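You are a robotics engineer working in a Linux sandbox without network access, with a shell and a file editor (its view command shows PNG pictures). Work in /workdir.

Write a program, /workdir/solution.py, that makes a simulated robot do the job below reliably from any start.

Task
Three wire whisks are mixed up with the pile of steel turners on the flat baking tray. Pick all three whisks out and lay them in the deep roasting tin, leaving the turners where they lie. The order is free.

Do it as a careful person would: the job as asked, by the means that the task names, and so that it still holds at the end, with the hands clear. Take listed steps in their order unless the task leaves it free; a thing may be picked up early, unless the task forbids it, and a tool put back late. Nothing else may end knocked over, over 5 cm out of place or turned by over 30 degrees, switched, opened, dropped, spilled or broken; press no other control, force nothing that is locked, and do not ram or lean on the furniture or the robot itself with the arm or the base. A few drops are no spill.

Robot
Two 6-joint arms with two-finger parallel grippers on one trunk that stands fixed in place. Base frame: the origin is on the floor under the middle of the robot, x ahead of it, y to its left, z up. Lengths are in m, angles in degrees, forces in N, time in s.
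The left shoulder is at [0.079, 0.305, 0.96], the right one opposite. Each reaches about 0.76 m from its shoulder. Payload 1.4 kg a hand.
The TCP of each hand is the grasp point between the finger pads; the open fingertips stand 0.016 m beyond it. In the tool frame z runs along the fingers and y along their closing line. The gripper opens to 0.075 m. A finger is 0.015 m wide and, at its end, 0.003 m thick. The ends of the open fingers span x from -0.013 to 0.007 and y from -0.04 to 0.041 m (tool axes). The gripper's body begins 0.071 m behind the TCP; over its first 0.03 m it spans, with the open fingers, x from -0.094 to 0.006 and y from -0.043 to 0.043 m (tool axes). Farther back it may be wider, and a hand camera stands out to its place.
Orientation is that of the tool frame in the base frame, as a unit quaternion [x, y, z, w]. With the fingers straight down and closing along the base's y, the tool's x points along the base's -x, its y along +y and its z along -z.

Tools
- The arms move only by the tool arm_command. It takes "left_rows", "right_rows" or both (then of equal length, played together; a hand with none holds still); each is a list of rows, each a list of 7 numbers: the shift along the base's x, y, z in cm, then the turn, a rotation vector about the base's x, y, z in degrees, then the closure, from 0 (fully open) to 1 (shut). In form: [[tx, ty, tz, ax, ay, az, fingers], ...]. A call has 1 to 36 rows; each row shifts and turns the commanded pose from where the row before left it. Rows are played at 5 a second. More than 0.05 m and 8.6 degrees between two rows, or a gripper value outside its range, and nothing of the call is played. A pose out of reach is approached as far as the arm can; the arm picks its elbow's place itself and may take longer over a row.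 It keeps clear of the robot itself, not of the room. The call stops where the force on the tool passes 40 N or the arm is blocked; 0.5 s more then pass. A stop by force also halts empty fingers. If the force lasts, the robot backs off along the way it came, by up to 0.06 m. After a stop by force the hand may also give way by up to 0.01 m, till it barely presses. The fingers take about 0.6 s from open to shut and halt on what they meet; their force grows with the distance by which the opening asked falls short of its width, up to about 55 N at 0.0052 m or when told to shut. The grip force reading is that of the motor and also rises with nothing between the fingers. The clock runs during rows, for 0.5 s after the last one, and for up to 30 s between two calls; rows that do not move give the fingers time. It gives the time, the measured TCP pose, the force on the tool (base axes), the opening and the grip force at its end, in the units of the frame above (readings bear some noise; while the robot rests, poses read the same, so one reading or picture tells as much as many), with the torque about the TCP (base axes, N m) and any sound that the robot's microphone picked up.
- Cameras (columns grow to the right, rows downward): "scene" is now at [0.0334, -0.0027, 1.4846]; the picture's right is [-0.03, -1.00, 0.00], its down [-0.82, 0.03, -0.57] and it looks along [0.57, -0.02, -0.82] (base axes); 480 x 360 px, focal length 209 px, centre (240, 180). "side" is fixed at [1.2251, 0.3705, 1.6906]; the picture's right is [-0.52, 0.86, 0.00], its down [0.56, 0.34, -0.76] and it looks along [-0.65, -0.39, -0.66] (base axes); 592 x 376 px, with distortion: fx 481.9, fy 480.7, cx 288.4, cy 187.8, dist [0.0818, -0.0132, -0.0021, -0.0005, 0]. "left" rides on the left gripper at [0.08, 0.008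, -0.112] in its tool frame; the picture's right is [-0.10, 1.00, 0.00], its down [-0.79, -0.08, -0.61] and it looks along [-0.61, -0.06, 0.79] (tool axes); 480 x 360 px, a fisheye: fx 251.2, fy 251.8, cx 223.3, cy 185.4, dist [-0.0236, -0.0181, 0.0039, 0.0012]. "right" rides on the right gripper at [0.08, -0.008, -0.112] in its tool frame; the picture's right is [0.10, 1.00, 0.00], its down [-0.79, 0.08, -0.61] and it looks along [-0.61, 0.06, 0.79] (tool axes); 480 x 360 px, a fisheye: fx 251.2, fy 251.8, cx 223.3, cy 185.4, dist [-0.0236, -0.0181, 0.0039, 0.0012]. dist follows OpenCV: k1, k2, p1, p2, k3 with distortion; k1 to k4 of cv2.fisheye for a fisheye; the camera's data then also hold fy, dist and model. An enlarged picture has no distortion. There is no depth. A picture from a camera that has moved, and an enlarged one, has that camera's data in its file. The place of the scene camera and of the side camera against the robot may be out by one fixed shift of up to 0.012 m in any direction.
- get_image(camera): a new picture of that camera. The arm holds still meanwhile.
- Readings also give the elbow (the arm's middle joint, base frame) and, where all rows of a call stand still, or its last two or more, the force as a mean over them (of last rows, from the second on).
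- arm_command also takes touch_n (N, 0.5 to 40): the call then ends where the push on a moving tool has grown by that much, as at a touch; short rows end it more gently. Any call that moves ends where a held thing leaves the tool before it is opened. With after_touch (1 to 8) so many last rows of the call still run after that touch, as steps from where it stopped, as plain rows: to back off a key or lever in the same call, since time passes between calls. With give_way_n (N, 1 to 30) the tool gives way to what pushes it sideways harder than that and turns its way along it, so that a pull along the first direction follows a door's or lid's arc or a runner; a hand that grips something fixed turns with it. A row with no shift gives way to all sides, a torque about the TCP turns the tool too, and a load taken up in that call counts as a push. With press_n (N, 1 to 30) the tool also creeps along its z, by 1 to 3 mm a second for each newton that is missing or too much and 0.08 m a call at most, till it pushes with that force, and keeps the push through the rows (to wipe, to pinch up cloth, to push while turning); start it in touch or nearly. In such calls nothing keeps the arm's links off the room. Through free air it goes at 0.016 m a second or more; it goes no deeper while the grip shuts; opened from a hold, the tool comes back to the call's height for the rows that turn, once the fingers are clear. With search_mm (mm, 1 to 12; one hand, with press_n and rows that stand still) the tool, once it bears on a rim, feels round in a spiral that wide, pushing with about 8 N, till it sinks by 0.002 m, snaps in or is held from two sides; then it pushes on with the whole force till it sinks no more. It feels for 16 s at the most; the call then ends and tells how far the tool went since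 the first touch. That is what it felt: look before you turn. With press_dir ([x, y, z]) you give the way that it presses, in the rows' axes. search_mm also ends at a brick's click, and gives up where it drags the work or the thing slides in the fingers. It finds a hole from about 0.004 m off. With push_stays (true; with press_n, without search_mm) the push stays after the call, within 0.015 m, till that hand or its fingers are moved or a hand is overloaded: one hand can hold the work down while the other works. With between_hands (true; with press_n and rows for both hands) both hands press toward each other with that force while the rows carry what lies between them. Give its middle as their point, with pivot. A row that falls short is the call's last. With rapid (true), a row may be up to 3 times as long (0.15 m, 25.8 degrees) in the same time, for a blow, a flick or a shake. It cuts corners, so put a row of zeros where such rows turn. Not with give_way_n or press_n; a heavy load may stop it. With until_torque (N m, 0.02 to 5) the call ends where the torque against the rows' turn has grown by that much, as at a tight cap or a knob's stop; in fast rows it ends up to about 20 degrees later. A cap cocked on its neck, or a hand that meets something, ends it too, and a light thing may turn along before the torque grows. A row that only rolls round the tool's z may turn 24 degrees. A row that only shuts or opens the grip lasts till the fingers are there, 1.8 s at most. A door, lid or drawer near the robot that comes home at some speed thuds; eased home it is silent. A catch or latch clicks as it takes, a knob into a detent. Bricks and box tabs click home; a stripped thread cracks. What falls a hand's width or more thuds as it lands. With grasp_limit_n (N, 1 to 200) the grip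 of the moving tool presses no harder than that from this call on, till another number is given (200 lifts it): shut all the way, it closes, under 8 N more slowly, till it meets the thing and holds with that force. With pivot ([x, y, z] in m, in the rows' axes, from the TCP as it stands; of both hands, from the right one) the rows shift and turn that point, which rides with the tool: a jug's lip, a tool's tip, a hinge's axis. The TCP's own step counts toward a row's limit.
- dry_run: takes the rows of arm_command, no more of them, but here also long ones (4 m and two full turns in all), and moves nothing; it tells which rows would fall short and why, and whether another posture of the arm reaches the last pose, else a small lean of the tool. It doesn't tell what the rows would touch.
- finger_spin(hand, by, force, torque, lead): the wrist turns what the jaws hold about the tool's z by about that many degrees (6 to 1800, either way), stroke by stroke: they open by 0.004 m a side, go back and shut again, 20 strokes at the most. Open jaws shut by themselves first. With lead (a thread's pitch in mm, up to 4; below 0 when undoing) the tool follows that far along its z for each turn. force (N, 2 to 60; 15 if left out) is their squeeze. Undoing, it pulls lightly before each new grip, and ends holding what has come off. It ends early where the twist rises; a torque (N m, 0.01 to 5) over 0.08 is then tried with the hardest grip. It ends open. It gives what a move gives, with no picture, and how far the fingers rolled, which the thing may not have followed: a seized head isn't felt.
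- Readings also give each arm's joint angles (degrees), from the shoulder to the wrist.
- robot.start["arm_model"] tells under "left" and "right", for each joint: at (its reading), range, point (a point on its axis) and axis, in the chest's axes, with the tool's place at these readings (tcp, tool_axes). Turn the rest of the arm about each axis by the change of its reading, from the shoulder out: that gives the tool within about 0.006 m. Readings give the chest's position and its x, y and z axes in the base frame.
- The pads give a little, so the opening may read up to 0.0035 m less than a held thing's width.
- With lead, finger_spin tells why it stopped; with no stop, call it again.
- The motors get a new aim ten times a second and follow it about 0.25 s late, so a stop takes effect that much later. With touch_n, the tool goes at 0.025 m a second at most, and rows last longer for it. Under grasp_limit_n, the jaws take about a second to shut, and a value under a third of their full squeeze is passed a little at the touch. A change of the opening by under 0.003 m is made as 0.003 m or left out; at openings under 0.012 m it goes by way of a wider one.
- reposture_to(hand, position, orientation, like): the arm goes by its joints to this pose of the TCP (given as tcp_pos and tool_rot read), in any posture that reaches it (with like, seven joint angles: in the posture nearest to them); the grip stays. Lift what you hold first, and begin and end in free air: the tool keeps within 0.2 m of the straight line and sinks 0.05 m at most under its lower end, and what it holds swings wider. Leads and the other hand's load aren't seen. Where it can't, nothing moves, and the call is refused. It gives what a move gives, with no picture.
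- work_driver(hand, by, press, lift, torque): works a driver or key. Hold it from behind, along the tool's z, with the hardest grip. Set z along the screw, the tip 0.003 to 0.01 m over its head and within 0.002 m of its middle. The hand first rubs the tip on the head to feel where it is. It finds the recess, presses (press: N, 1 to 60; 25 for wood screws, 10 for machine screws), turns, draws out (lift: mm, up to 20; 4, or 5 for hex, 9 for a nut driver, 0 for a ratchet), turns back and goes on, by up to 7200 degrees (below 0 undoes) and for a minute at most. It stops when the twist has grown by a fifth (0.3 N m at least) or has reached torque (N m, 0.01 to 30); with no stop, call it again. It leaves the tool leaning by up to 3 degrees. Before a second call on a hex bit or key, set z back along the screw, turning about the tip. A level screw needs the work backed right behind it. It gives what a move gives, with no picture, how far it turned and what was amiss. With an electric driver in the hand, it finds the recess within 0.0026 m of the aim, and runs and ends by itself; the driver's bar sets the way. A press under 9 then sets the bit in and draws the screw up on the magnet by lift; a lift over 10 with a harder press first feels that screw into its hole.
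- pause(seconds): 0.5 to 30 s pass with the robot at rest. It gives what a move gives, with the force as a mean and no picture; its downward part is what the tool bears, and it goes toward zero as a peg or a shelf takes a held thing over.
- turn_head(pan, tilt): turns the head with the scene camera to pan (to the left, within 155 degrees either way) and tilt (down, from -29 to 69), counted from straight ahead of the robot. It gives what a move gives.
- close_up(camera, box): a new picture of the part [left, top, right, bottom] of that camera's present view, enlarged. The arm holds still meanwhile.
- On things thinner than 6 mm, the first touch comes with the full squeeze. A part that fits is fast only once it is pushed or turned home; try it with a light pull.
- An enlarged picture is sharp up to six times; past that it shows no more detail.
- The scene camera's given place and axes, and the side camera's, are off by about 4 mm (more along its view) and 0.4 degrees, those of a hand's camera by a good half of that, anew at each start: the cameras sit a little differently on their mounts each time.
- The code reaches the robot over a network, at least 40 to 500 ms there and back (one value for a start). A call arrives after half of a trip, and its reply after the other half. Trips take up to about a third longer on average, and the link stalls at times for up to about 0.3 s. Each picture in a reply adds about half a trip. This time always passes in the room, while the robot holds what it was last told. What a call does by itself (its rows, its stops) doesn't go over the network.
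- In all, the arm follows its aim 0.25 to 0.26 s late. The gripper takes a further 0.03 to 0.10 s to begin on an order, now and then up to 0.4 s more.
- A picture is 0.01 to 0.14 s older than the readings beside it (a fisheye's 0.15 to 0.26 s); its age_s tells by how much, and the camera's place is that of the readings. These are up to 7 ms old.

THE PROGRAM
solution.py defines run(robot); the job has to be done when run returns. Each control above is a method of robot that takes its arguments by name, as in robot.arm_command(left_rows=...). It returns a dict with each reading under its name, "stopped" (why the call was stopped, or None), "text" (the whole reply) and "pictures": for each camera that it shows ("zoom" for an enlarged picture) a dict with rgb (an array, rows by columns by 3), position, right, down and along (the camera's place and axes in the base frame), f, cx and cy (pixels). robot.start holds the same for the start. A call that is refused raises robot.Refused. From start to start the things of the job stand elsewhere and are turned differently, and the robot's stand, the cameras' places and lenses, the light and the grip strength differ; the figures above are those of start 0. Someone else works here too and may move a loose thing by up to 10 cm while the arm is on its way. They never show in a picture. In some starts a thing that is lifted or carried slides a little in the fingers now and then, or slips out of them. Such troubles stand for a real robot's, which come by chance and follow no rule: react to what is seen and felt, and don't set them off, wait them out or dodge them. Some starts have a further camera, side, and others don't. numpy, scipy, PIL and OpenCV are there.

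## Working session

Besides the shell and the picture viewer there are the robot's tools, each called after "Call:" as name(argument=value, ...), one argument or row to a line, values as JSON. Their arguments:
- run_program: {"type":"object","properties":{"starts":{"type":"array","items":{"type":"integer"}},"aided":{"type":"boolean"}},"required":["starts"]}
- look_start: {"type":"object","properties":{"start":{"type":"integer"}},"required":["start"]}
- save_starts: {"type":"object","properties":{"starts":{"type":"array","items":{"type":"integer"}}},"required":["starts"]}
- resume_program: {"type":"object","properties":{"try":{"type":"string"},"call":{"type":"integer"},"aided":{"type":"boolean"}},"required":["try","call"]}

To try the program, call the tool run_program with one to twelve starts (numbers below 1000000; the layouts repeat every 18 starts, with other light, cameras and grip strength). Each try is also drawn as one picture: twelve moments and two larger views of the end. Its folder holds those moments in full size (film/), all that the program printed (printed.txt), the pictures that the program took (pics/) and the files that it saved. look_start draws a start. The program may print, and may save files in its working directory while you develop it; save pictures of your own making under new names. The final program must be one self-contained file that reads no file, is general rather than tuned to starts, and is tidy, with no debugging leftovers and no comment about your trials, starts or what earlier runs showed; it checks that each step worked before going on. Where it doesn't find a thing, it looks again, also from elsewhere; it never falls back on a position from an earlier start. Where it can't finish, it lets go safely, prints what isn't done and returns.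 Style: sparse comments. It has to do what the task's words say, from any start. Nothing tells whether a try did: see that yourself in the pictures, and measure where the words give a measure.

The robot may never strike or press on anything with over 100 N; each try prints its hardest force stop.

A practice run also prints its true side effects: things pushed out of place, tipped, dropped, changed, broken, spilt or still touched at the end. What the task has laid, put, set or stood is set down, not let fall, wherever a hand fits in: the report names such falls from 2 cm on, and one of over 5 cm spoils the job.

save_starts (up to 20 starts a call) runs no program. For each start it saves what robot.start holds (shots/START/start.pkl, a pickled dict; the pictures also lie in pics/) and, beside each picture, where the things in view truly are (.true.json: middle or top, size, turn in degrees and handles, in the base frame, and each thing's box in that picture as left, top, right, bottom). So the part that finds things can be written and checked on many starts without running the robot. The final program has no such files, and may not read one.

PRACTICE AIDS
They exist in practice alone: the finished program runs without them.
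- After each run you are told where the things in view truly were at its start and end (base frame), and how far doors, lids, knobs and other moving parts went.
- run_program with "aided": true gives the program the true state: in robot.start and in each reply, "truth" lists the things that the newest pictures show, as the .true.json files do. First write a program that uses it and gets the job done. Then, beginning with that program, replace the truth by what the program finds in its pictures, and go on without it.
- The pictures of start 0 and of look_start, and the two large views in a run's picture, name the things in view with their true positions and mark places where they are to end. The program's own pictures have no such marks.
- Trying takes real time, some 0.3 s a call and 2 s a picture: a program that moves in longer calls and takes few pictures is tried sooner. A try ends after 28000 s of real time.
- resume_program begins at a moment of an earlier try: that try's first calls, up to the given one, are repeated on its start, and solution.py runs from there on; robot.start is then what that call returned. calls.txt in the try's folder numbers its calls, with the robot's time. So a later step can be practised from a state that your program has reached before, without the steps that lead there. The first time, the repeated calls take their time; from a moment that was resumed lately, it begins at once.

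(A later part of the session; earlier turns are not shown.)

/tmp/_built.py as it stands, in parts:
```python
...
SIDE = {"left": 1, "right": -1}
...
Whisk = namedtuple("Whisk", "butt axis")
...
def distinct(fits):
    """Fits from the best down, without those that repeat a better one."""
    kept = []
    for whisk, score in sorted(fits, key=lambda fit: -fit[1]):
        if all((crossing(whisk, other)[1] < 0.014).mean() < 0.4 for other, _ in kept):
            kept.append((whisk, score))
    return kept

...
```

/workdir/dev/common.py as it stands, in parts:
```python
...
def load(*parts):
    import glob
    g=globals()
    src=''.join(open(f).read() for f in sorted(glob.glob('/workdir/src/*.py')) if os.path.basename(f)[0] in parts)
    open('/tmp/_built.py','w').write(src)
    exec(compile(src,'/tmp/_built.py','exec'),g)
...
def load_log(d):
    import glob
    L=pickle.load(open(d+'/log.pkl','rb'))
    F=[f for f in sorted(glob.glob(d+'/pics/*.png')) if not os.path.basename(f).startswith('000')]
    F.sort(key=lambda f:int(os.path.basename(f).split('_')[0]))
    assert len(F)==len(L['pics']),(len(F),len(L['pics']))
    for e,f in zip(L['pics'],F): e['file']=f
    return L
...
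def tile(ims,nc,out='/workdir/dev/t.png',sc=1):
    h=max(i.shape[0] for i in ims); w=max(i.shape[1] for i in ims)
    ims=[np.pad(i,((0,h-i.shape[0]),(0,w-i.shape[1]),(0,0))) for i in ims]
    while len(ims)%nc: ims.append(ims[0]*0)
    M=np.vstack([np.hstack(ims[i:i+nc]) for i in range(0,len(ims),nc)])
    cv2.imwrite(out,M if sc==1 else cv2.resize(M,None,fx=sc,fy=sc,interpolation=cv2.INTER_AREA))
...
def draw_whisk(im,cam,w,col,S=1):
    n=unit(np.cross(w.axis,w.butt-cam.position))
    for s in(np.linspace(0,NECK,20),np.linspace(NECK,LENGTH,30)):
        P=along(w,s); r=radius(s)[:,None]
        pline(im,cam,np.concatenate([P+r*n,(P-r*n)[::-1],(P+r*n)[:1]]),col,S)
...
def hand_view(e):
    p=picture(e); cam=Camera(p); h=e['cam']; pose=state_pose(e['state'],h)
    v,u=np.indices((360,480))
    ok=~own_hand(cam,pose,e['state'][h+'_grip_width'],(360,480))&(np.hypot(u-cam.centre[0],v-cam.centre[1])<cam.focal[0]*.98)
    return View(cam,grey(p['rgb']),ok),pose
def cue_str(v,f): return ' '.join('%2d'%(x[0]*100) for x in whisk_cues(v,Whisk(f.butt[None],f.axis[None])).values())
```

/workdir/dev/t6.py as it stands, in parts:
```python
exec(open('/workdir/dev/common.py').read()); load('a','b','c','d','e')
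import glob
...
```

Call:
run_program(
  starts=[0,4,7,13],
  aided=true,
)

```text
start 0: the program ran to its end; ended at 770 s after 348 calls; force stops 3, the hardest at 40 N; side effects: sheet was pushed out of place; sheet was pushed out of place; picture: runs/008_start0/film.png
truly, at the start (base frame, m): whisk middle [0.591, 0.277, 0.895], turned -87.0 degrees; sheet top [0.632, -0.172, 0.864], turned -148.0 degrees; whisk middle [0.499, 0.27, 0.9], turned -90.0 degrees; whisk middle [0.394, 0.278, 0.896], turned -86.0 degrees; turner middle [0.505, 0.278, 0.87], turned -180.0 degrees; turner middle [0.505, 0.368, 0.87], turned 0.0 degrees; baking tray middle [0.515, 0.279, 0.87], turned 0.0 degrees; turner middle [0.505, 0.188, 0.87], turned 0.0 degrees; roasting tin middle [0.632, -0.172, 0.885], turned -148.0 degrees
truly, at the end (base frame, m): whisk middle [0.521, 0.336, 0.898], turned -69.0 degrees; sheet top [0.623, -0.12, 0.864], turned -156.0 degrees; whisk middle [0.507, 0.359, 0.92], turned 64.0 degrees; whisk middle [0.576, -0.042, 0.892], turned 30.0 degrees
Setback: the whisk is not seen in the other hand.
Setback: the move stopped: stopped in row 1 (left hand): the force on the tool passed its limit at 40 N (the readings are from after the stop); the commanded pose is now the measured one.
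Setback: the whisk is not seen in the other hand.
Setback: the whisk is not seen in the other hand.
Setback: the move stopped: stopped in row 7 (left hand): the held thing left the tool; the commanded pose is now the measured one.
Setback: the whisk is not seen in the other hand.
Setback: the move stopped: stopped in row 1 (left hand): the force on the tool passed its limit at 40 N (the readings are from after the stop); the commanded pose is now the measured one.
Setback: the whisk is not seen in the other hand.
Setback: the move stopped: left hand out of reach, approached as far as the arm can.
Setback: the whisk is not seen in the other hand.
Setback: the whisk is not seen in the other hand.
Setback: the move stopped: stopped in row 1 (left hand): the force on the tool passed its limit at 40 N (the readings are from after the stop); the commanded pose is now the measured one.
Setback: the whisk is not where it was.
Setback: the whisk is not where it was.
Setback: the whisk is not where it was.
Setback: the whisk is not where it was.
Setback: the whisk is not where it was.
Not done: 2 of the whisks not seen in the tin.

start 4: the program ran to its end; ended at 1118 s after 415 calls; force stops 2, the hardest at 40 N; side effects: none; picture: runs/008_start4/film.png
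truly, at the start (base frame, m): whisk middle [0.591, 0.225, 0.895], turned -87.0 degrees; sheet top [0.691, -0.137, 0.864], turned -7.0 degrees; whisk middle [0.499, 0.218, 0.9], turned -90.0 degrees; whisk middle [0.393, 0.226, 0.896], turned -85.0 degrees; turner middle [0.505, 0.226, 0.87], turned -180.0 degrees; turner middle [0.505, 0.316, 0.87], turned 0.0 degrees; baking tray middle [0.515, 0.227, 0.87], turned 0.0 degrees; roasting tin middle [0.691, -0.137, 0.885], turned -7.0 degrees; turner middle [0.505, 0.136, 0.87], turned 0.0 degrees
truly, at the end (base frame, m): whisk middle [0.592, 0.225, 0.895], turned -87.0 degrees; sheet top [0.691, -0.137, 0.864], turned -7.0 degrees; whisk middle [0.488, 0.204, 0.899], turned -94.0 degrees; whisk middle [0.391, 0.235, 0.901], turned -94.0 degrees
Setback: the whisk is not seen in the other hand.
Setback: the move stopped: stopped in row 1 (left hand): the force on the tool passed its limit at 40 N (the readings are from after the stop); the commanded pose is now the measured one.
Setback: the whisk is not seen in the other hand.
Setback: the whisk is not seen in the other hand.
Setback: the whisk is not seen in the other hand.
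Setback: the whisk is not seen in the other hand.
Setback: the whisk is not seen in the other hand.
Setback: the whisk is not seen in the other hand.
Setback: the whisk is not seen in the other hand.
Setback: the whisk is not seen in the other hand.
Setback: the whisk is not seen in the other hand.
Setback: the move stopped: stopped in row 1 (left hand): the force on the tool passed its limit at 40 N (the readings are from after the stop); the commanded pose is now the measured one.
Setback: the whisk is not seen in the other hand.
Setback: the whisk is not seen in the other hand.
Setback: the whisk is not seen in the other hand.
Setback: the whisk is not seen in the other hand.
Not done: 3 of the whisks not seen in the tin.

start 7: the program ran to its end; ended at 301 s after 154 calls; force stops 0; side effects: none; picture: runs/008_start7/film.png
truly, at the start (base frame, m): whisk middle [0.591, 0.485, 0.895], turned -87.0 degrees; sheet top [0.676, 0.116, 0.864], turned 13.0 degrees; whisk middle [0.498, 0.474, 0.9], turned -90.0 degrees; whisk middle [0.393, 0.486, 0.896], turned -85.0 degrees; turner middle [0.505, 0.486, 0.87], turned -180.0 degrees; turner middle [0.505, 0.576, 0.87], turned 0.0 degrees; baking tray middle [0.515, 0.487, 0.87], turned 0.0 degrees; turner middle [0.505, 0.396, 0.87], turned 0.0 degrees
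truly, at the end (base frame, m): whisk middle [0.667, 0.014, 0.882], turned 6.0 degrees; sheet top [0.673, 0.113, 0.864], turned 13.0 degrees; whisk middle [0.644, 0.1, 0.888], turned 7.0 degrees; whisk middle [0.643, 0.156, 0.892], turned 13.0 degrees
Setback: the whisk is not seen in the other hand.
Done: all three whisks lie in the tin.

start 13: the program ran to its end; ended at 471 s after 225 calls; force stops 1, the hardest at 40 N; side effects: none; picture: runs/008_start13/film.png
truly, at the start (base frame, m): whisk middle [0.59, 0.091, 0.895], turned -87.0 degrees; sheet top [0.551, -0.237, 0.864], turned -180.0 degrees; whisk middle [0.5, 0.083, 0.9], turned -90.0 degrees; whisk middle [0.394, 0.092, 0.896], turned -86.0 degrees; roasting tin middle [0.551, -0.237, 0.885], turned -180.0 degrees; turner middle [0.505, 0.182, 0.87], turned 0.0 degrees; turner middle [0.505, 0.092, 0.87], turned -180.0 degrees; baking tray middle [0.515, 0.093, 0.87], turned 0.0 degrees; turner middle [0.505, 0.002, 0.87], turned 0.0 degrees
truly, at the end (base frame, m): whisk middle [0.57, -0.249, 0.882], turned -12.0 degrees; sheet top [0.55, -0.241, 0.864], turned 180.0 degrees; whisk middle [0.513, -0.333, 0.888], turned -8.0 degrees; whisk middle [0.515, -0.144, 0.888], turned 170.0 degrees
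Setback: the whisk is not seen in the other hand.
Setback: the whisk is not seen in the other hand.
Setback: the move stopped: stopped in row 1 (right hand): the force on the tool passed its limit at 40 N (the readings are from after the stop); the commanded pose is now the measured one.
Done: all three whisks lie in the tin.
```

```bash
cd /workdir; head -62 runs/008_start0/events.txt | cut -c1-230
```

```text
t6 c12 survey tin [ 0.643 -0.171  0.555] tray [ 0.525  0.285 -0.002] (0.593 0.275 0.895 y-86 t5) (0.399 0.277 0.895 y-86 t5) (0.505 0.260 0.895 y-91 t5) [2.43, 2.31, 2.14, 1.41, 1.3] TRUE (0.591 0.277 0.895 y-87) (0.496 0.256 0.90
t6 c12 choose ('left', 0.0, '(0.399 0.277 0.895 y-86 t5)', 's0.093', 'ax', [-1.0, 0.0, 0.0], 'roll5')
t23 c14 lying left (0.399 0.272 0.895 y-88 t5) d7 [1.77, 1.76, 1.22, 1.11] TRUE (0.394 0.278 0.896 y-86)
t26 c16 centre (0.398 0.272 0.895 y-87 t5) d2 [1.77]
t29 c17 reach left [1. 0. 1.] lag [1. 1. 4.] F [0.1, 0.8, 1.9]
t30 c18 grip left 0 0.0195 F [0.5, 1.3, 2.5]
t40 c20 routed left w 0.0195 believed (0.521 0.024 0.981 y16 t-2)
t47 c22 find_offered RAISED the whisk is not seen in the other hand [np.float64(1.11), np.float64(1.11), np.float64(1.1)]
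t47 c22 hand_over RAISED the whisk is not seen in the other hand [np.float64(1.11), np.float64(1.11), np.float64(1.1)]
t47 c22 FAILED transfer None
t63 c25 routed left w 0.0195 believed (0.393 0.285 1.003 y-90 t5)
t68 c29 reach left [ 2.  2. 13.] lag [ 5.  5. 31.] F [-0.5, -1.2, 16.2]
t69 c30 set_opening RAISED the move stopped: stopped in row 1 (left hand): the force on the tool passed its limit at 40 N (the readings are from after the stop); the commanded pose is now the measured one []
t69 c30 set_down RAISED the move stopped: stopped in row 1 (left hand): the force on the tool passed its limit at 40 N (the readings are from after the stop); the commanded pose is now the measured one []
t69 c30 FAILED put_away stopped in row 1 (left hand): the force on the tool passed its limit at 40 N (the readings are from after the stop); the commanded pose is now the measured one
t79 c32 recovered
t79 c42 survey tin [ 0.643 -0.17   0.555] tray [ 0.525  0.284 -0.001] (0.594 0.276 0.895 y-86 t5) (0.503 0.259 0.895 y-91 t5) (0.402 0.294 0.898 y-89 t3) [2.42, 2.38, 2.17, 1.43, 1.3] TRUE (0.591 0.277 0.895 y-87) (0.495 0.255 0.9
t79 c42 choose ('left', 0.0, '(0.402 0.294 0.898 y-89 t3)', 's0.093', 'ax', [-1.0, 0.0, 0.0], 'roll5')
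t100 c44 lying left (0.402 0.279 0.895 y-91 t4) d17 [1.76, 1.7, 1.42, 1.23] TRUE (0.396 0.291 0.902 y-88)
t104 c46 centre (0.400 0.280 0.895 y-89 t4) d7 [1.75]
t107 c47 reach left [ 0. -1. -2.] lag [1. 0. 2.] F [-4.7, 1.3, -0.1]
t108 c48 grip left 0 0.018 F [-1.5, 0.1, 1.1]
t119 c50 routed left w 0.018 believed (0.523 0.023 0.985 y16 t-1)
t126 c52 find_offered RAISED the whisk is not seen in the other hand [np.float64(1.15), np.float64(1.15), np.float64(1.15)]
t126 c52 hand_over RAISED the whisk is not seen in the other hand [np.float64(1.15), np.float64(1.15), np.float64(1.15)]
t126 c52 FAILED transfer None
t142 c55 routed left w 0.0158 believed (0.393 0.285 1.003 y-90 t5)
t146 c58 reach left [0. 0. 0.] lag [-0. -0.  7.] F [1.0, 1.3, 5.4]
t148 c59 grip left 0.042 0.0415 F [-0.4, 1.3, 2.3]
t148 c59 set down left cost0.2 (0.395 0.286 0.896 y-90 t5)
t158 c61 recovered
t158 c71 survey tin [ 0.643 -0.171  0.555] tray [ 0.525  0.284 -0.002] (0.593 0.277 0.895 y-86 t5) (0.502 0.258 0.895 y-92 t5) (0.401 0.304 0.898 y-89 t3) [2.48, 2.42, 2.14, 1.46, 1.3] TRUE (0.591 0.276 0.895 y-87) (0.495 0.255 0.
t158 c71 choose ('left', 0.0, '(0.401 0.304 0.898 y-89 t3)', 's0.093', 'ax', [-1.0, 0.0, 0.0], 'roll5')
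t178 c73 lying left (0.401 0.291 0.898 y-91 t3) d13 [1.87, 1.71, 1.45, 1.04] TRUE (0.391 0.299 0.903 y-87)
t181 c75 centre (0.398 0.292 0.898 y-90 t3) d6 [1.53]
t184 c76 reach left [ 1. -1. -1.] lag [ 2. -0.  4.] F [2.8, 1.2, 1.8]
t185 c77 grip left 0 0.0167 F [-0.1, -0.1, 2.4]
t196 c79 routed left w 0.0164 believed (0.523 0.024 0.987 y16 t-1)
t203 c81 find_offered RAISED the whisk is not seen in the other hand [np.float64(1.25), np.float64(1.26), np.float64(1.25)]
t203 c81 hand_over RAISED the whisk is not seen in the other hand [np.float64(1.25), np.float64(1.26), np.float64(1.25)]
t203 c81 FAILED transfer None
t220 c84 routed left w 0.0164 believed (0.393 0.285 1.003 y-90 t6)
t225 c88 reach left [1. 1. 6.] lag [ 4.  3. 21.] F [-5.8, 1.5, 10.3]
t226 c89 grip left 0.042 0.0425 F [-5.0, 0.5, 6.2]
t226 c89 set down left cost0.2 (0.395 0.286 0.896 y-90 t5)
t236 c91 recovered
t236 c101 survey tin [ 0.643 -0.17   0.555] tray [ 0.525  0.284 -0.003] (0.593 0.275 0.895 y-87 t5) (0.502 0.257 0.895 y-92 t5) (0.385 0.314 0.898 y-92 t3) [2.45, 2.39, 2.19, 1.45, 1.29] TRUE (0.591 0.276 0.895 y-87) (0.494 0.255 
t236 c101 choose ('left', 0.0, '(0.385 0.314 0.898 y-92 t3)', 's0.093', 'ax', [-1.0, 0.0, 0.0], 'roll5')
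t253 c103 lying left (0.387 0.304 0.898 y-93 t3) d12 [1.78, 1.52, 1.42, 1.2] TRUE (0.376 0.310 0.895 y-87)
t256 c105 centre (0.386 0.304 0.898 y-91 t3) d6 [1.65]
t258 c106 reach left [-0.  1.  0.] lag [1. 1. 3.] F [0.4, 0.7, 0.7]
t259 c107 grip left 0 0.0195 F [0.7, -0.3, 3.1]
t261 c108 FAILED transfer stopped in row 7 (left hand): the held thing left the tool; the commanded pose is now the measured one
t263 c109 grip left 0.042 0.0422 F [-0.8, 0.4, -0.5]
t272 c111 recovered
t272 c121 survey tin [ 0.643 -0.171  0.556] tray [ 0.525  0.285 -0.001] (0.594 0.275 0.895 y-86 t5) (0.502 0.258 0.895 y-92 t5) (0.387 0.326 0.898 y-93 t3) [2.41, 2.33, 2.19, 1.46, 1.29] TRUE (0.591 0.276 0.895 y-87) (0.494 0.255 
t272 c121 choose ('left', 0.2, '(0.502 0.258 0.895 y-92 t5)', 's0.093', 'ax', [-1.0, 0.0, 0.0], 'roll10')
t289 c123 lying left (0.499 0.243 0.897 y-94 t6) d17 [1.85, 1.75, 1.46, 1.44] TRUE (0.494 0.255 0.900 y-91)
t292 c125 centre (0.497 0.243 0.897 y-93 t6) d5 [1.71]
t294 c126 reach left [ 1. -2.  1.] lag [2. 0. 7.] F [1.1, 0.9, 1.6]
t296 c127 grip left 0 0.0183 F [3.2, -0.2, 2.7]
t307 c129 routed left w 0.0167 believed (0.527 0.022 0.982 y16 t-0)
```

```bash
cd /workdir && cat >> dev/common.py <<'E'

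def load_run(d):
    L=load_log(d); F=pickle.load(open(d+'/fits.pkl','rb'))
    for e in L['pics']: e['fits']=[]
    for k,g,r,s in F['fits']: L['pics'][k]['fits'].append((Whisk(*g),Whisk(*r),s))
    return L
E
cat > dev/t7.py <<'E'
exec(open('/workdir/dev/common.py').read()); load('a','b','c')
tag=sys.argv[1]; n=int(sys.argv[2]); ims=[]
for d in sys.argv[3:]:
    L=load_run('runs/'+d); k=0
    for i,e in enumerate(L['pics']):
        if e['tag']==tag and e['cam'] in SIDE and k<n:
            k+=1
            v,pose=hand_view(e); im=(255*(cv2.imread(e['file'])/255)**.75).astype(np.uint8)
            f,s=distinct([(r,s) for g,r,s in e['fits']])[0]
            g=e['fits'][1 if tag=='find_offered' else 0][0]
            draw_whisk(im,v.camera,g,(0,0,255)); draw_whisk(im,v.camera,f,(0,255,0))
            cv2.putText(im,f"{d} {i} {s:.2f}",(5,350),0,.5,(0,255,255),1); ims.append(im); print(d,i,'%.2f'%s,cue_str(v,f),'grain %.2f'%v.grain)
tile(ims,4)
E
python3 dev/t7.py find_offered 3 008_start0 008_start4 008_start7 008_start13
```

```text
008_start0 11 1.11 59 54 15 27  6 25 11 13  0 30 16 grain 0.94
008_start0 23 1.15 53 46 14 36 14 35 10  6  0 49  9 grain 0.94
008_start0 35 1.26 55 46 16 38 22 34  9 27  1 32  9 grain 0.92
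008_start4 11 1.25 49 37 18 46 27 53 21 10  1 47 40 grain 0.21
008_start4 23 1.27 53 40 12 42 24 48 18 13 11 45 33 grain 0.20
008_start4 35 1.23 48 41 19 41 27 51 21  3  2 58 52 grain 0.21
008_start7 11 1.94 69 61 11 74 34 64 15  0  0 53 25 grain 0.28
008_start7 12 1.68 67 62 15 58 20 55 12  0  0 55 28 grain 0.28
008_start7 29 1.58 53 54 15 56 43 50 20  0  0 46 21 grain 0.27
008_start13 29 1.47 71 57 13 36 30 43 18  3  0 38 28 grain 1.44
008_start13 30 1.04 58 45 14 32  7 30 10  3  7 33 19 grain 1.59
008_start13 42 1.19 56 40 16 40 30 36 16  0  0 40 15 grain 1.45
```

View /workdir/dev/t.png

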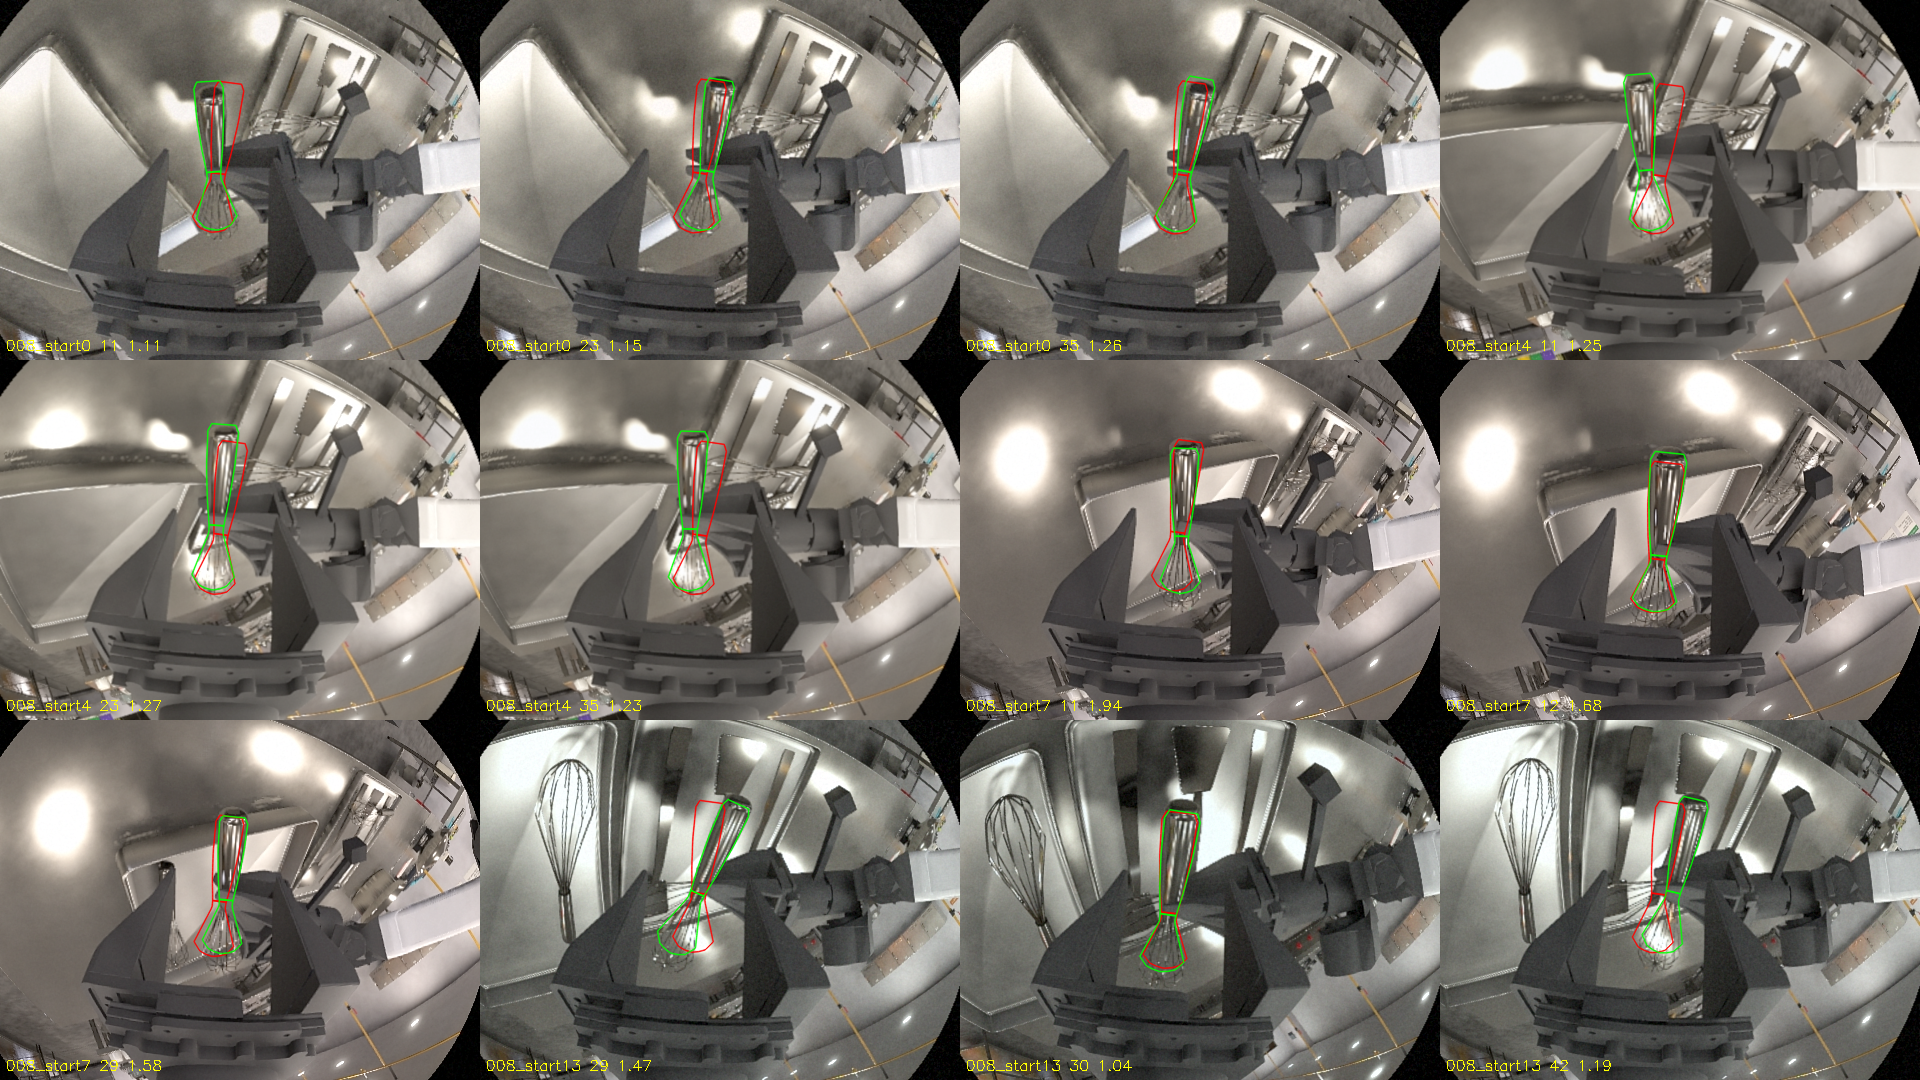

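```bash
cd /workdir && wc -l src/* dev/*.py && cat src/a_geom.py src/b1_view.py
```

```text
  216 src/a_geom.py
   86 src/b1_view.py
  120 src/b2_find.py
   87 src/b3_whisk.py
  223 src/c_plan.py
   82 src/d_arms.py
  311 src/e_job.py
   58 dev/common.py
   50 dev/debug.py
  116 dev/e_aided.py
   28 dev/e_cal.py
   10 dev/e_data.py
   36 dev/kin0.py
   74 dev/lib0.py
   22 dev/meas.py
   13 dev/mont.py
   25 dev/ov1.py
   43 dev/reach.py
   14 dev/recorder.py
   11 dev/summ.py
   14 dev/t1.py
   16 dev/t2.py
   12 dev/t3.py
    9 dev/t4.py
   14 dev/t5.py
   18 dev/t6.py
   13 dev/t7.py
    9 dev/tile.py
   18 dev/tplan.py
 1748 total
"""Move three whisks from the baking tray into the roasting tin, passing them from hand to hand where needed."""
from collections import namedtuple

import cv2
import numpy as np
from scipy import ndimage
from scipy.spatial import cKDTree
from scipy.spatial.distance import cdist
from scipy.spatial.transform import Rotation

X, Y, Z = np.eye(3)
SIDE = {"left": 1, "right": -1}
OTHER = {"left": "right", "right": "left"}

# Arm: joints are azimuth, shoulder, elbow, wrist pitch, wrist yaw, roll.
SHOULDER_OUT, UPPER_ARM, FOREARM, ELBOW_BEND, WRIST = 0.02, 0.264, 0.2522, np.radians(13.76), 0.074
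TCP_FROM_WRIST = np.array([0.044, 0.0, 0.1663])
JOINT_LOW = np.radians([-120, -80, 24, -88, -88, -118])
JOINT_HIGH = np.radians([120, 110, 170, 88, 88, 118])
FULL_OPENING = 0.075

TABLE = 0.86
FLOOR = TABLE + 0.004
TURNERS = FLOOR + 0.008
TIN_SIZE, TRAY_SIZE = (0.44, 0.32, 0.05), (0.40, 0.30, 0.02)

# Whisk: radius against the distance from the butt of its handle.
WHISKS = 3
NECK, BELLY, LENGTH = 0.119, 0.241, 0.294
PROFILE = np.array([[0, 0.0085], [0.004, 0.011], [0.04, 0.0113], [0.08, 0.01], [NECK, 0.0077],
                    [0.133, 0.0077], [BELLY, 0.031], [0.277, 0.022], [0.289, 0.011], [LENGTH, 0.002]])
BALANCE, REST_TILT = 0.11, np.radians(5)
FINE = np.linspace(0.004, LENGTH - 0.004, 58)

Pose = namedtuple("Pose", "p R")
Whisk = namedtuple("Whisk", "butt axis")
Pan = namedtuple("Pan", "x y yaw size")


class Setback(Exception):
    """A step did not work out; the scene has to be looked at anew."""


# ---------------------------------------------------------------- geometry

def norm(v):
    return np.linalg.norm(v, axis=-1)


def unit(v):
    return v / norm(v)[..., None]


def dot(a, b):
    return (a * b).sum(-1)


def apply(R, v):
    return (R @ np.asarray(v)[..., None])[..., 0]


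def over(value, limit):
    return np.maximum(value - limit, 0)


def grid(*axes):
    return [a.ravel() for a in np.meshgrid(*axes, indexing="ij")]


def turn(i, angle):
    angle = np.asarray(angle, float)
    j, k = (i + 1) % 3, (i + 2) % 3
    R = np.zeros(angle.shape + (3, 3))
    R[..., i, i] = 1
    R[..., j, j] = R[..., k, k] = np.cos(angle)
    R[..., k, j], R[..., j, k] = np.sin(angle), -np.sin(angle)
    return R


def rotvec(R):
    return Rotation.from_matrix(R).as_rotvec()


def from_rotvec(v):
    return Rotation.from_rotvec(v).as_matrix()


def heading(yaw, tilt=0.0):
    yaw, tilt = np.broadcast_arrays(yaw, tilt)
    return np.stack([np.cos(yaw) * np.cos(tilt), np.sin(yaw) * np.cos(tilt), np.sin(tilt)], -1)


def frame(axis, up):
    side = unit(np.cross(up, axis))
    return np.stack([axis, side, np.cross(axis, side)], -1)


def pick_out(group, index):
    return type(group)(*(part[index] for part in group))


def forward(hand, q):
    azimuth, shoulder, elbow, pitch, yaw, roll = np.moveaxis(q, -1, 0)
    links = ((UPPER_ARM, shoulder), (FOREARM, shoulder + elbow - ELBOW_BEND), (WRIST, shoulder + elbow + pitch))
    out = SHOULDER_OUT + sum(length * np.sin(angle) for length, angle in links)
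    up = sum(length * np.cos(angle) for length, angle in links)
    wrist = np.stack([0.06 + out * np.cos(azimuth), 0.3 * SIDE[hand] + out * np.sin(azimuth), 0.96 + up], -1)
    R = turn(2, azimuth) @ turn(1, shoulder + elbow + pitch) @ turn(0, yaw) @ turn(2, roll)
    return Pose(wrist + R @ TCP_FROM_WRIST, R)


def inverse(hand, pose):
    wrist = pose.p - pose.R @ TCP_FROM_WRIST - [0.06, 0.3 * SIDE[hand], 0.96]
    azimuth = np.arctan2(wrist[..., 1], wrist[..., 0])
    R = turn(2, -azimuth) @ pose.R
    pitch = np.arctan2(R[..., 0, 2], R[..., 2, 2]) % (2 * np.pi)
    out = norm(wrist[..., :2]) - WRIST * np.sin(pitch) - SHOULDER_OUT
    up = wrist[..., 2] - WRIST * np.cos(pitch)
    bend = np.arccos(np.clip((out**2 + up**2 - UPPER_ARM**2 - FOREARM**2) / (2 * UPPER_ARM * FOREARM), -1, 1))
    shoulder = np.arctan2(out, up) - np.arctan2(FOREARM * np.sin(bend), UPPER_ARM + FOREARM * np.cos(bend))
    elbow = bend + ELBOW_BEND
    return np.stack([azimuth, shoulder, elbow, pitch - shoulder - elbow,
                     -np.arcsin(np.clip(R[..., 1, 2], -1, 1)), np.arctan2(R[..., 1, 0], R[..., 1, 1])], -1)


def radius(s):
    return np.interp(s, *PROFILE.T)


def along(whisk, s):
    return whisk.butt + whisk.axis * np.asarray(s)[..., None]


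def spine(whisk, s):
    return whisk.butt[..., None, :] + whisk.axis[..., None, :] * s[:, None]


def in_base(pose, held):
    return Whisk(pose.p + apply(pose.R, held.butt), apply(pose.R, held.axis))


def in_tool(pose, whisk):
    return Whisk((whisk.butt - pose.p) @ pose.R, whisk.axis @ pose.R)


def hold(s, lean, facing, depth):
    """A whisk in the tool frame, gripped at s; with facing -1 the hand camera looks from the butt to the head."""
    s, lean, facing, depth = np.broadcast_arrays(s, lean, facing, depth)
    axis = np.stack([facing * np.cos(lean), 0 * lean, np.sin(lean)], -1)
    return Whisk(depth[..., None] * Z - 0.003 * X - axis * s[..., None], axis)


def grip_place(held):
    return dot(-0.003 * X - held.butt, held.axis)


def tool_pose(whisk, held, roll):
    R = frame(whisk.axis, Z) @ turn(0, roll) @ np.swapaxes(frame(held.axis, -Z), -1, -2)
    return Pose(whisk.butt - apply(R, held.butt), R)


def backed(pose, distance):
    return Pose(pose.p - distance * pose.R[..., 2], pose.R)


def hand_points(pose, opening):
    """Points on the outside of a hand; the first four are its fingertips."""
    sections = ((0.016, -0.013, 0.003, 2), (0.0, -0.022, 0.007, 3), (-0.02, -0.035, 0.011, 3),
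                (-0.045, -0.056, 0.016, 4), (-0.071, -0.094, 0.022, 5))
    points = [(x, side * (opening / 2 + thick), z) for z, back, thick, n in sections
              for x in np.linspace(back, 0.007, n) for side in (-1, 1)]
    points += [(x, side * y, z) for side in (-1, 1) for x, y, z in
               ((-0.094, 0.055, -0.095), (-0.044, 0.055, -0.095), (0.006, 0.055, -0.095), (0.085, 0.022, -0.104),
                (0.104, 0.022, -0.125), (0.04, 0.008, -0.128), (-0.044, 0.04, -0.15), (-0.044, 0.05, -0.21))]
    return pose.p[..., None, :] + np.array(points) @ np.swapaxes(pose.R, -1, -2)


def in_pan(pan, points):
    return (points - [pan.x, pan.y, 0]) @ turn(2, pan.yaw)


def from_pan(pan, points):
    return points @ turn(2, pan.yaw).T + [pan.x, pan.y, 0]


def outside(pan, points):
    """Level distance to a pan's wall, negative inside it."""
    beyond = np.abs(in_pan(pan, points)[..., :2]) - np.array(pan.size[:2]) / 2
    return norm(np.maximum(beyond, 0)) + np.minimum(beyond.max(-1), 0)


def gap_to_wall(pan, points):
    return np.hypot(outside(pan, points), over(points[..., 2], TABLE + pan.size[2]))


def gap_to_whisk(whisk, points):
    s = np.clip((points - whisk.butt) @ whisk.axis, 0, LENGTH)
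    return norm(points - along(whisk, s)) - radius(s)


def apart(a, b):
    places = np.array([0, NECK])
    return norm(spine(a, places) - spine(b, places)).max(-1)


def crossing(a, b):
    """For each place on a's axis, the nearest place on b's, seen from above, and how far off that is."""
    distances = cdist(spine(a, FINE)[:, :2], spine(b, FINE)[:, :2])
    return FINE[distances.argmin(1)], distances.min(1)


def rests_on(a, b):
    s, distance = crossing(a, b)
    return np.where(distance < 0.5 * (radius(FINE) + radius(s)), along(b, s)[:, 2] + 0.7 * radius(s), 0)


# ---------------------------------------------------------------- pictures

def sample(image, uv):
    """Bilinear values of an image at pixel places of any shape; zero beyond its border."""
    flat = np.ascontiguousarray(uv, np.float32).reshape(-1, uv.shape[-2], 2)
    parts = [cv2.remap(image, flat[i:i + 30000], None, cv2.INTER_LINEAR) for i in range(0, len(flat), 30000)]
    return np.concatenate(parts).reshape(uv.shape[:-1] + image.shape[2:])


def blur(image, sigma):
    return cv2.GaussianBlur(image, (0, 0), sigma)


def gradient(image):
    return cv2.Scharr(image, -1, 1, 0) / 32, cv2.Scharr(image, -1, 0, 1) / 32


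def grey(rgb):
    return np.sqrt(rgb.astype(np.float32).mean(-1) + 8) * 20


class Camera:
    def __init__(self, picture):
        self.position = np.array(picture["position"], float)
        self.axes = np.array([picture["right"], picture["down"], picture["along"]], float)
        self.focal = np.array([picture["f"], picture.get("fy", picture["f"])])
        self.centre = np.array([picture["cx"], picture["cy"]])
        self.fisheye = picture["dist"] if picture.get("model") == "fisheye" else None

    def project(self, points):
        local = (points - self.position) @ self.axes.T
        if self.fisheye is None:
            scale = 1 / np.maximum(local[..., 2], 0.01)
        else:
            off_axis = np.hypot(local[..., 0], local[..., 1]) + 1e-9
            angle = np.arctan2(off_axis, local[..., 2])
            scale = angle * np.polyval([*self.fisheye[::-1], 1], np.minimum(angle, 1.6)**2) / off_axis
        return local[..., :2] * scale[..., None] * self.focal + self.centre


def enlarged(robot, name, whole, region, focal):
    """One sharp picture of a region, stitched from close-ups: its camera, grey values and where it is filled."""
    height, width = whole["rgb"].shape[:2]
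    size = np.array([width, height])
    camera = Camera(whole)
    zoom = min(focal / whole["f"], 6)
    uv = camera.project(region)
    uv = uv[((uv > 0) & (uv < size)).all(1)]
    if not len(uv):
        return None
    low, high = uv.min(0), uv.max(0)
    tile = size / zoom
    counts = np.maximum(np.ceil((high - low - 0.06 * tile) / (0.94 * tile)), 1).astype(int)
    starts = [np.linspace(a, b - t, n) if n > 1 else [(a + b - t) / 2] for a, b, t, n in zip(low, high, tile, counts)]
    corners = np.clip(np.stack(grid(*starts), -1), 0, size - tile)
    camera.focal, camera.centre = np.full(2, whole["f"] * zoom), (camera.centre - corners.min(0)) * zoom
    canvas = tuple(int(n) for n in (np.ptp(corners, axis=0) + tile) * zoom)
    total, weights = np.zeros((2,) + canvas[::-1], np.float32)
    for corner in corners:
        if not ((uv > corner) & (uv < corner + tile)).all(1).any():
            continue
        part = robot.close_up(camera=name, box=[float(v) for v in (*corner, *(corner + tile))])["pictures"]["zoom"]
        scale = camera.focal[0] / part["f"]
        shift = camera.centre - scale * np.array([part["cx"], part["cy"]])
        matrix = np.array([[scale, 0, shift[0]], [0, scale, shift[1]]])
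        values = grey(part["rgb"])
        weight = np.outer(*(np.clip(np.minimum(np.arange(n), np.arange(n)[::-1]) - 1, 0, 20) for n in values.shape))
        weight = cv2.warpAffine(weight.astype(np.float32), matrix, canvas)
        total += weight * cv2.warpAffine(values, matrix, canvas, flags=cv2.INTER_CUBIC, borderMode=cv2.BORDER_REPLICATE)
        weights += weight
    return camera, total / np.maximum(weights, 1e-6), weights > 0


def own_hand(camera, pose, opening, shape):
    """Where a hand hides the view of its own camera."""
    parts = [[(x, y, z) for x in (-0.094, 0.01) for y in (-0.05, 0.05) for z in (-0.064, -0.13)]]
    for side in (-1, 1):
        parts.append([(x, side * (opening / 2 + y), z) for z, back, thick in ((0.017, -0.013, 0.003), (-0.071, -0.094, 0.028))
                      for x in (back, 0.007) for y in (0, thick)])
    mask = np.zeros(shape, np.uint8)
    for corners in map(np.array, parts):
        points = np.linspace(corners[:, None], corners[None], 8).reshape(-1, 3)
        cv2.fillConvexPoly(mask, cv2.convexHull(np.rint(camera.project(pose.p + points @ pose.R.T)).astype(np.int32)), 1)
    return mask > 0
```

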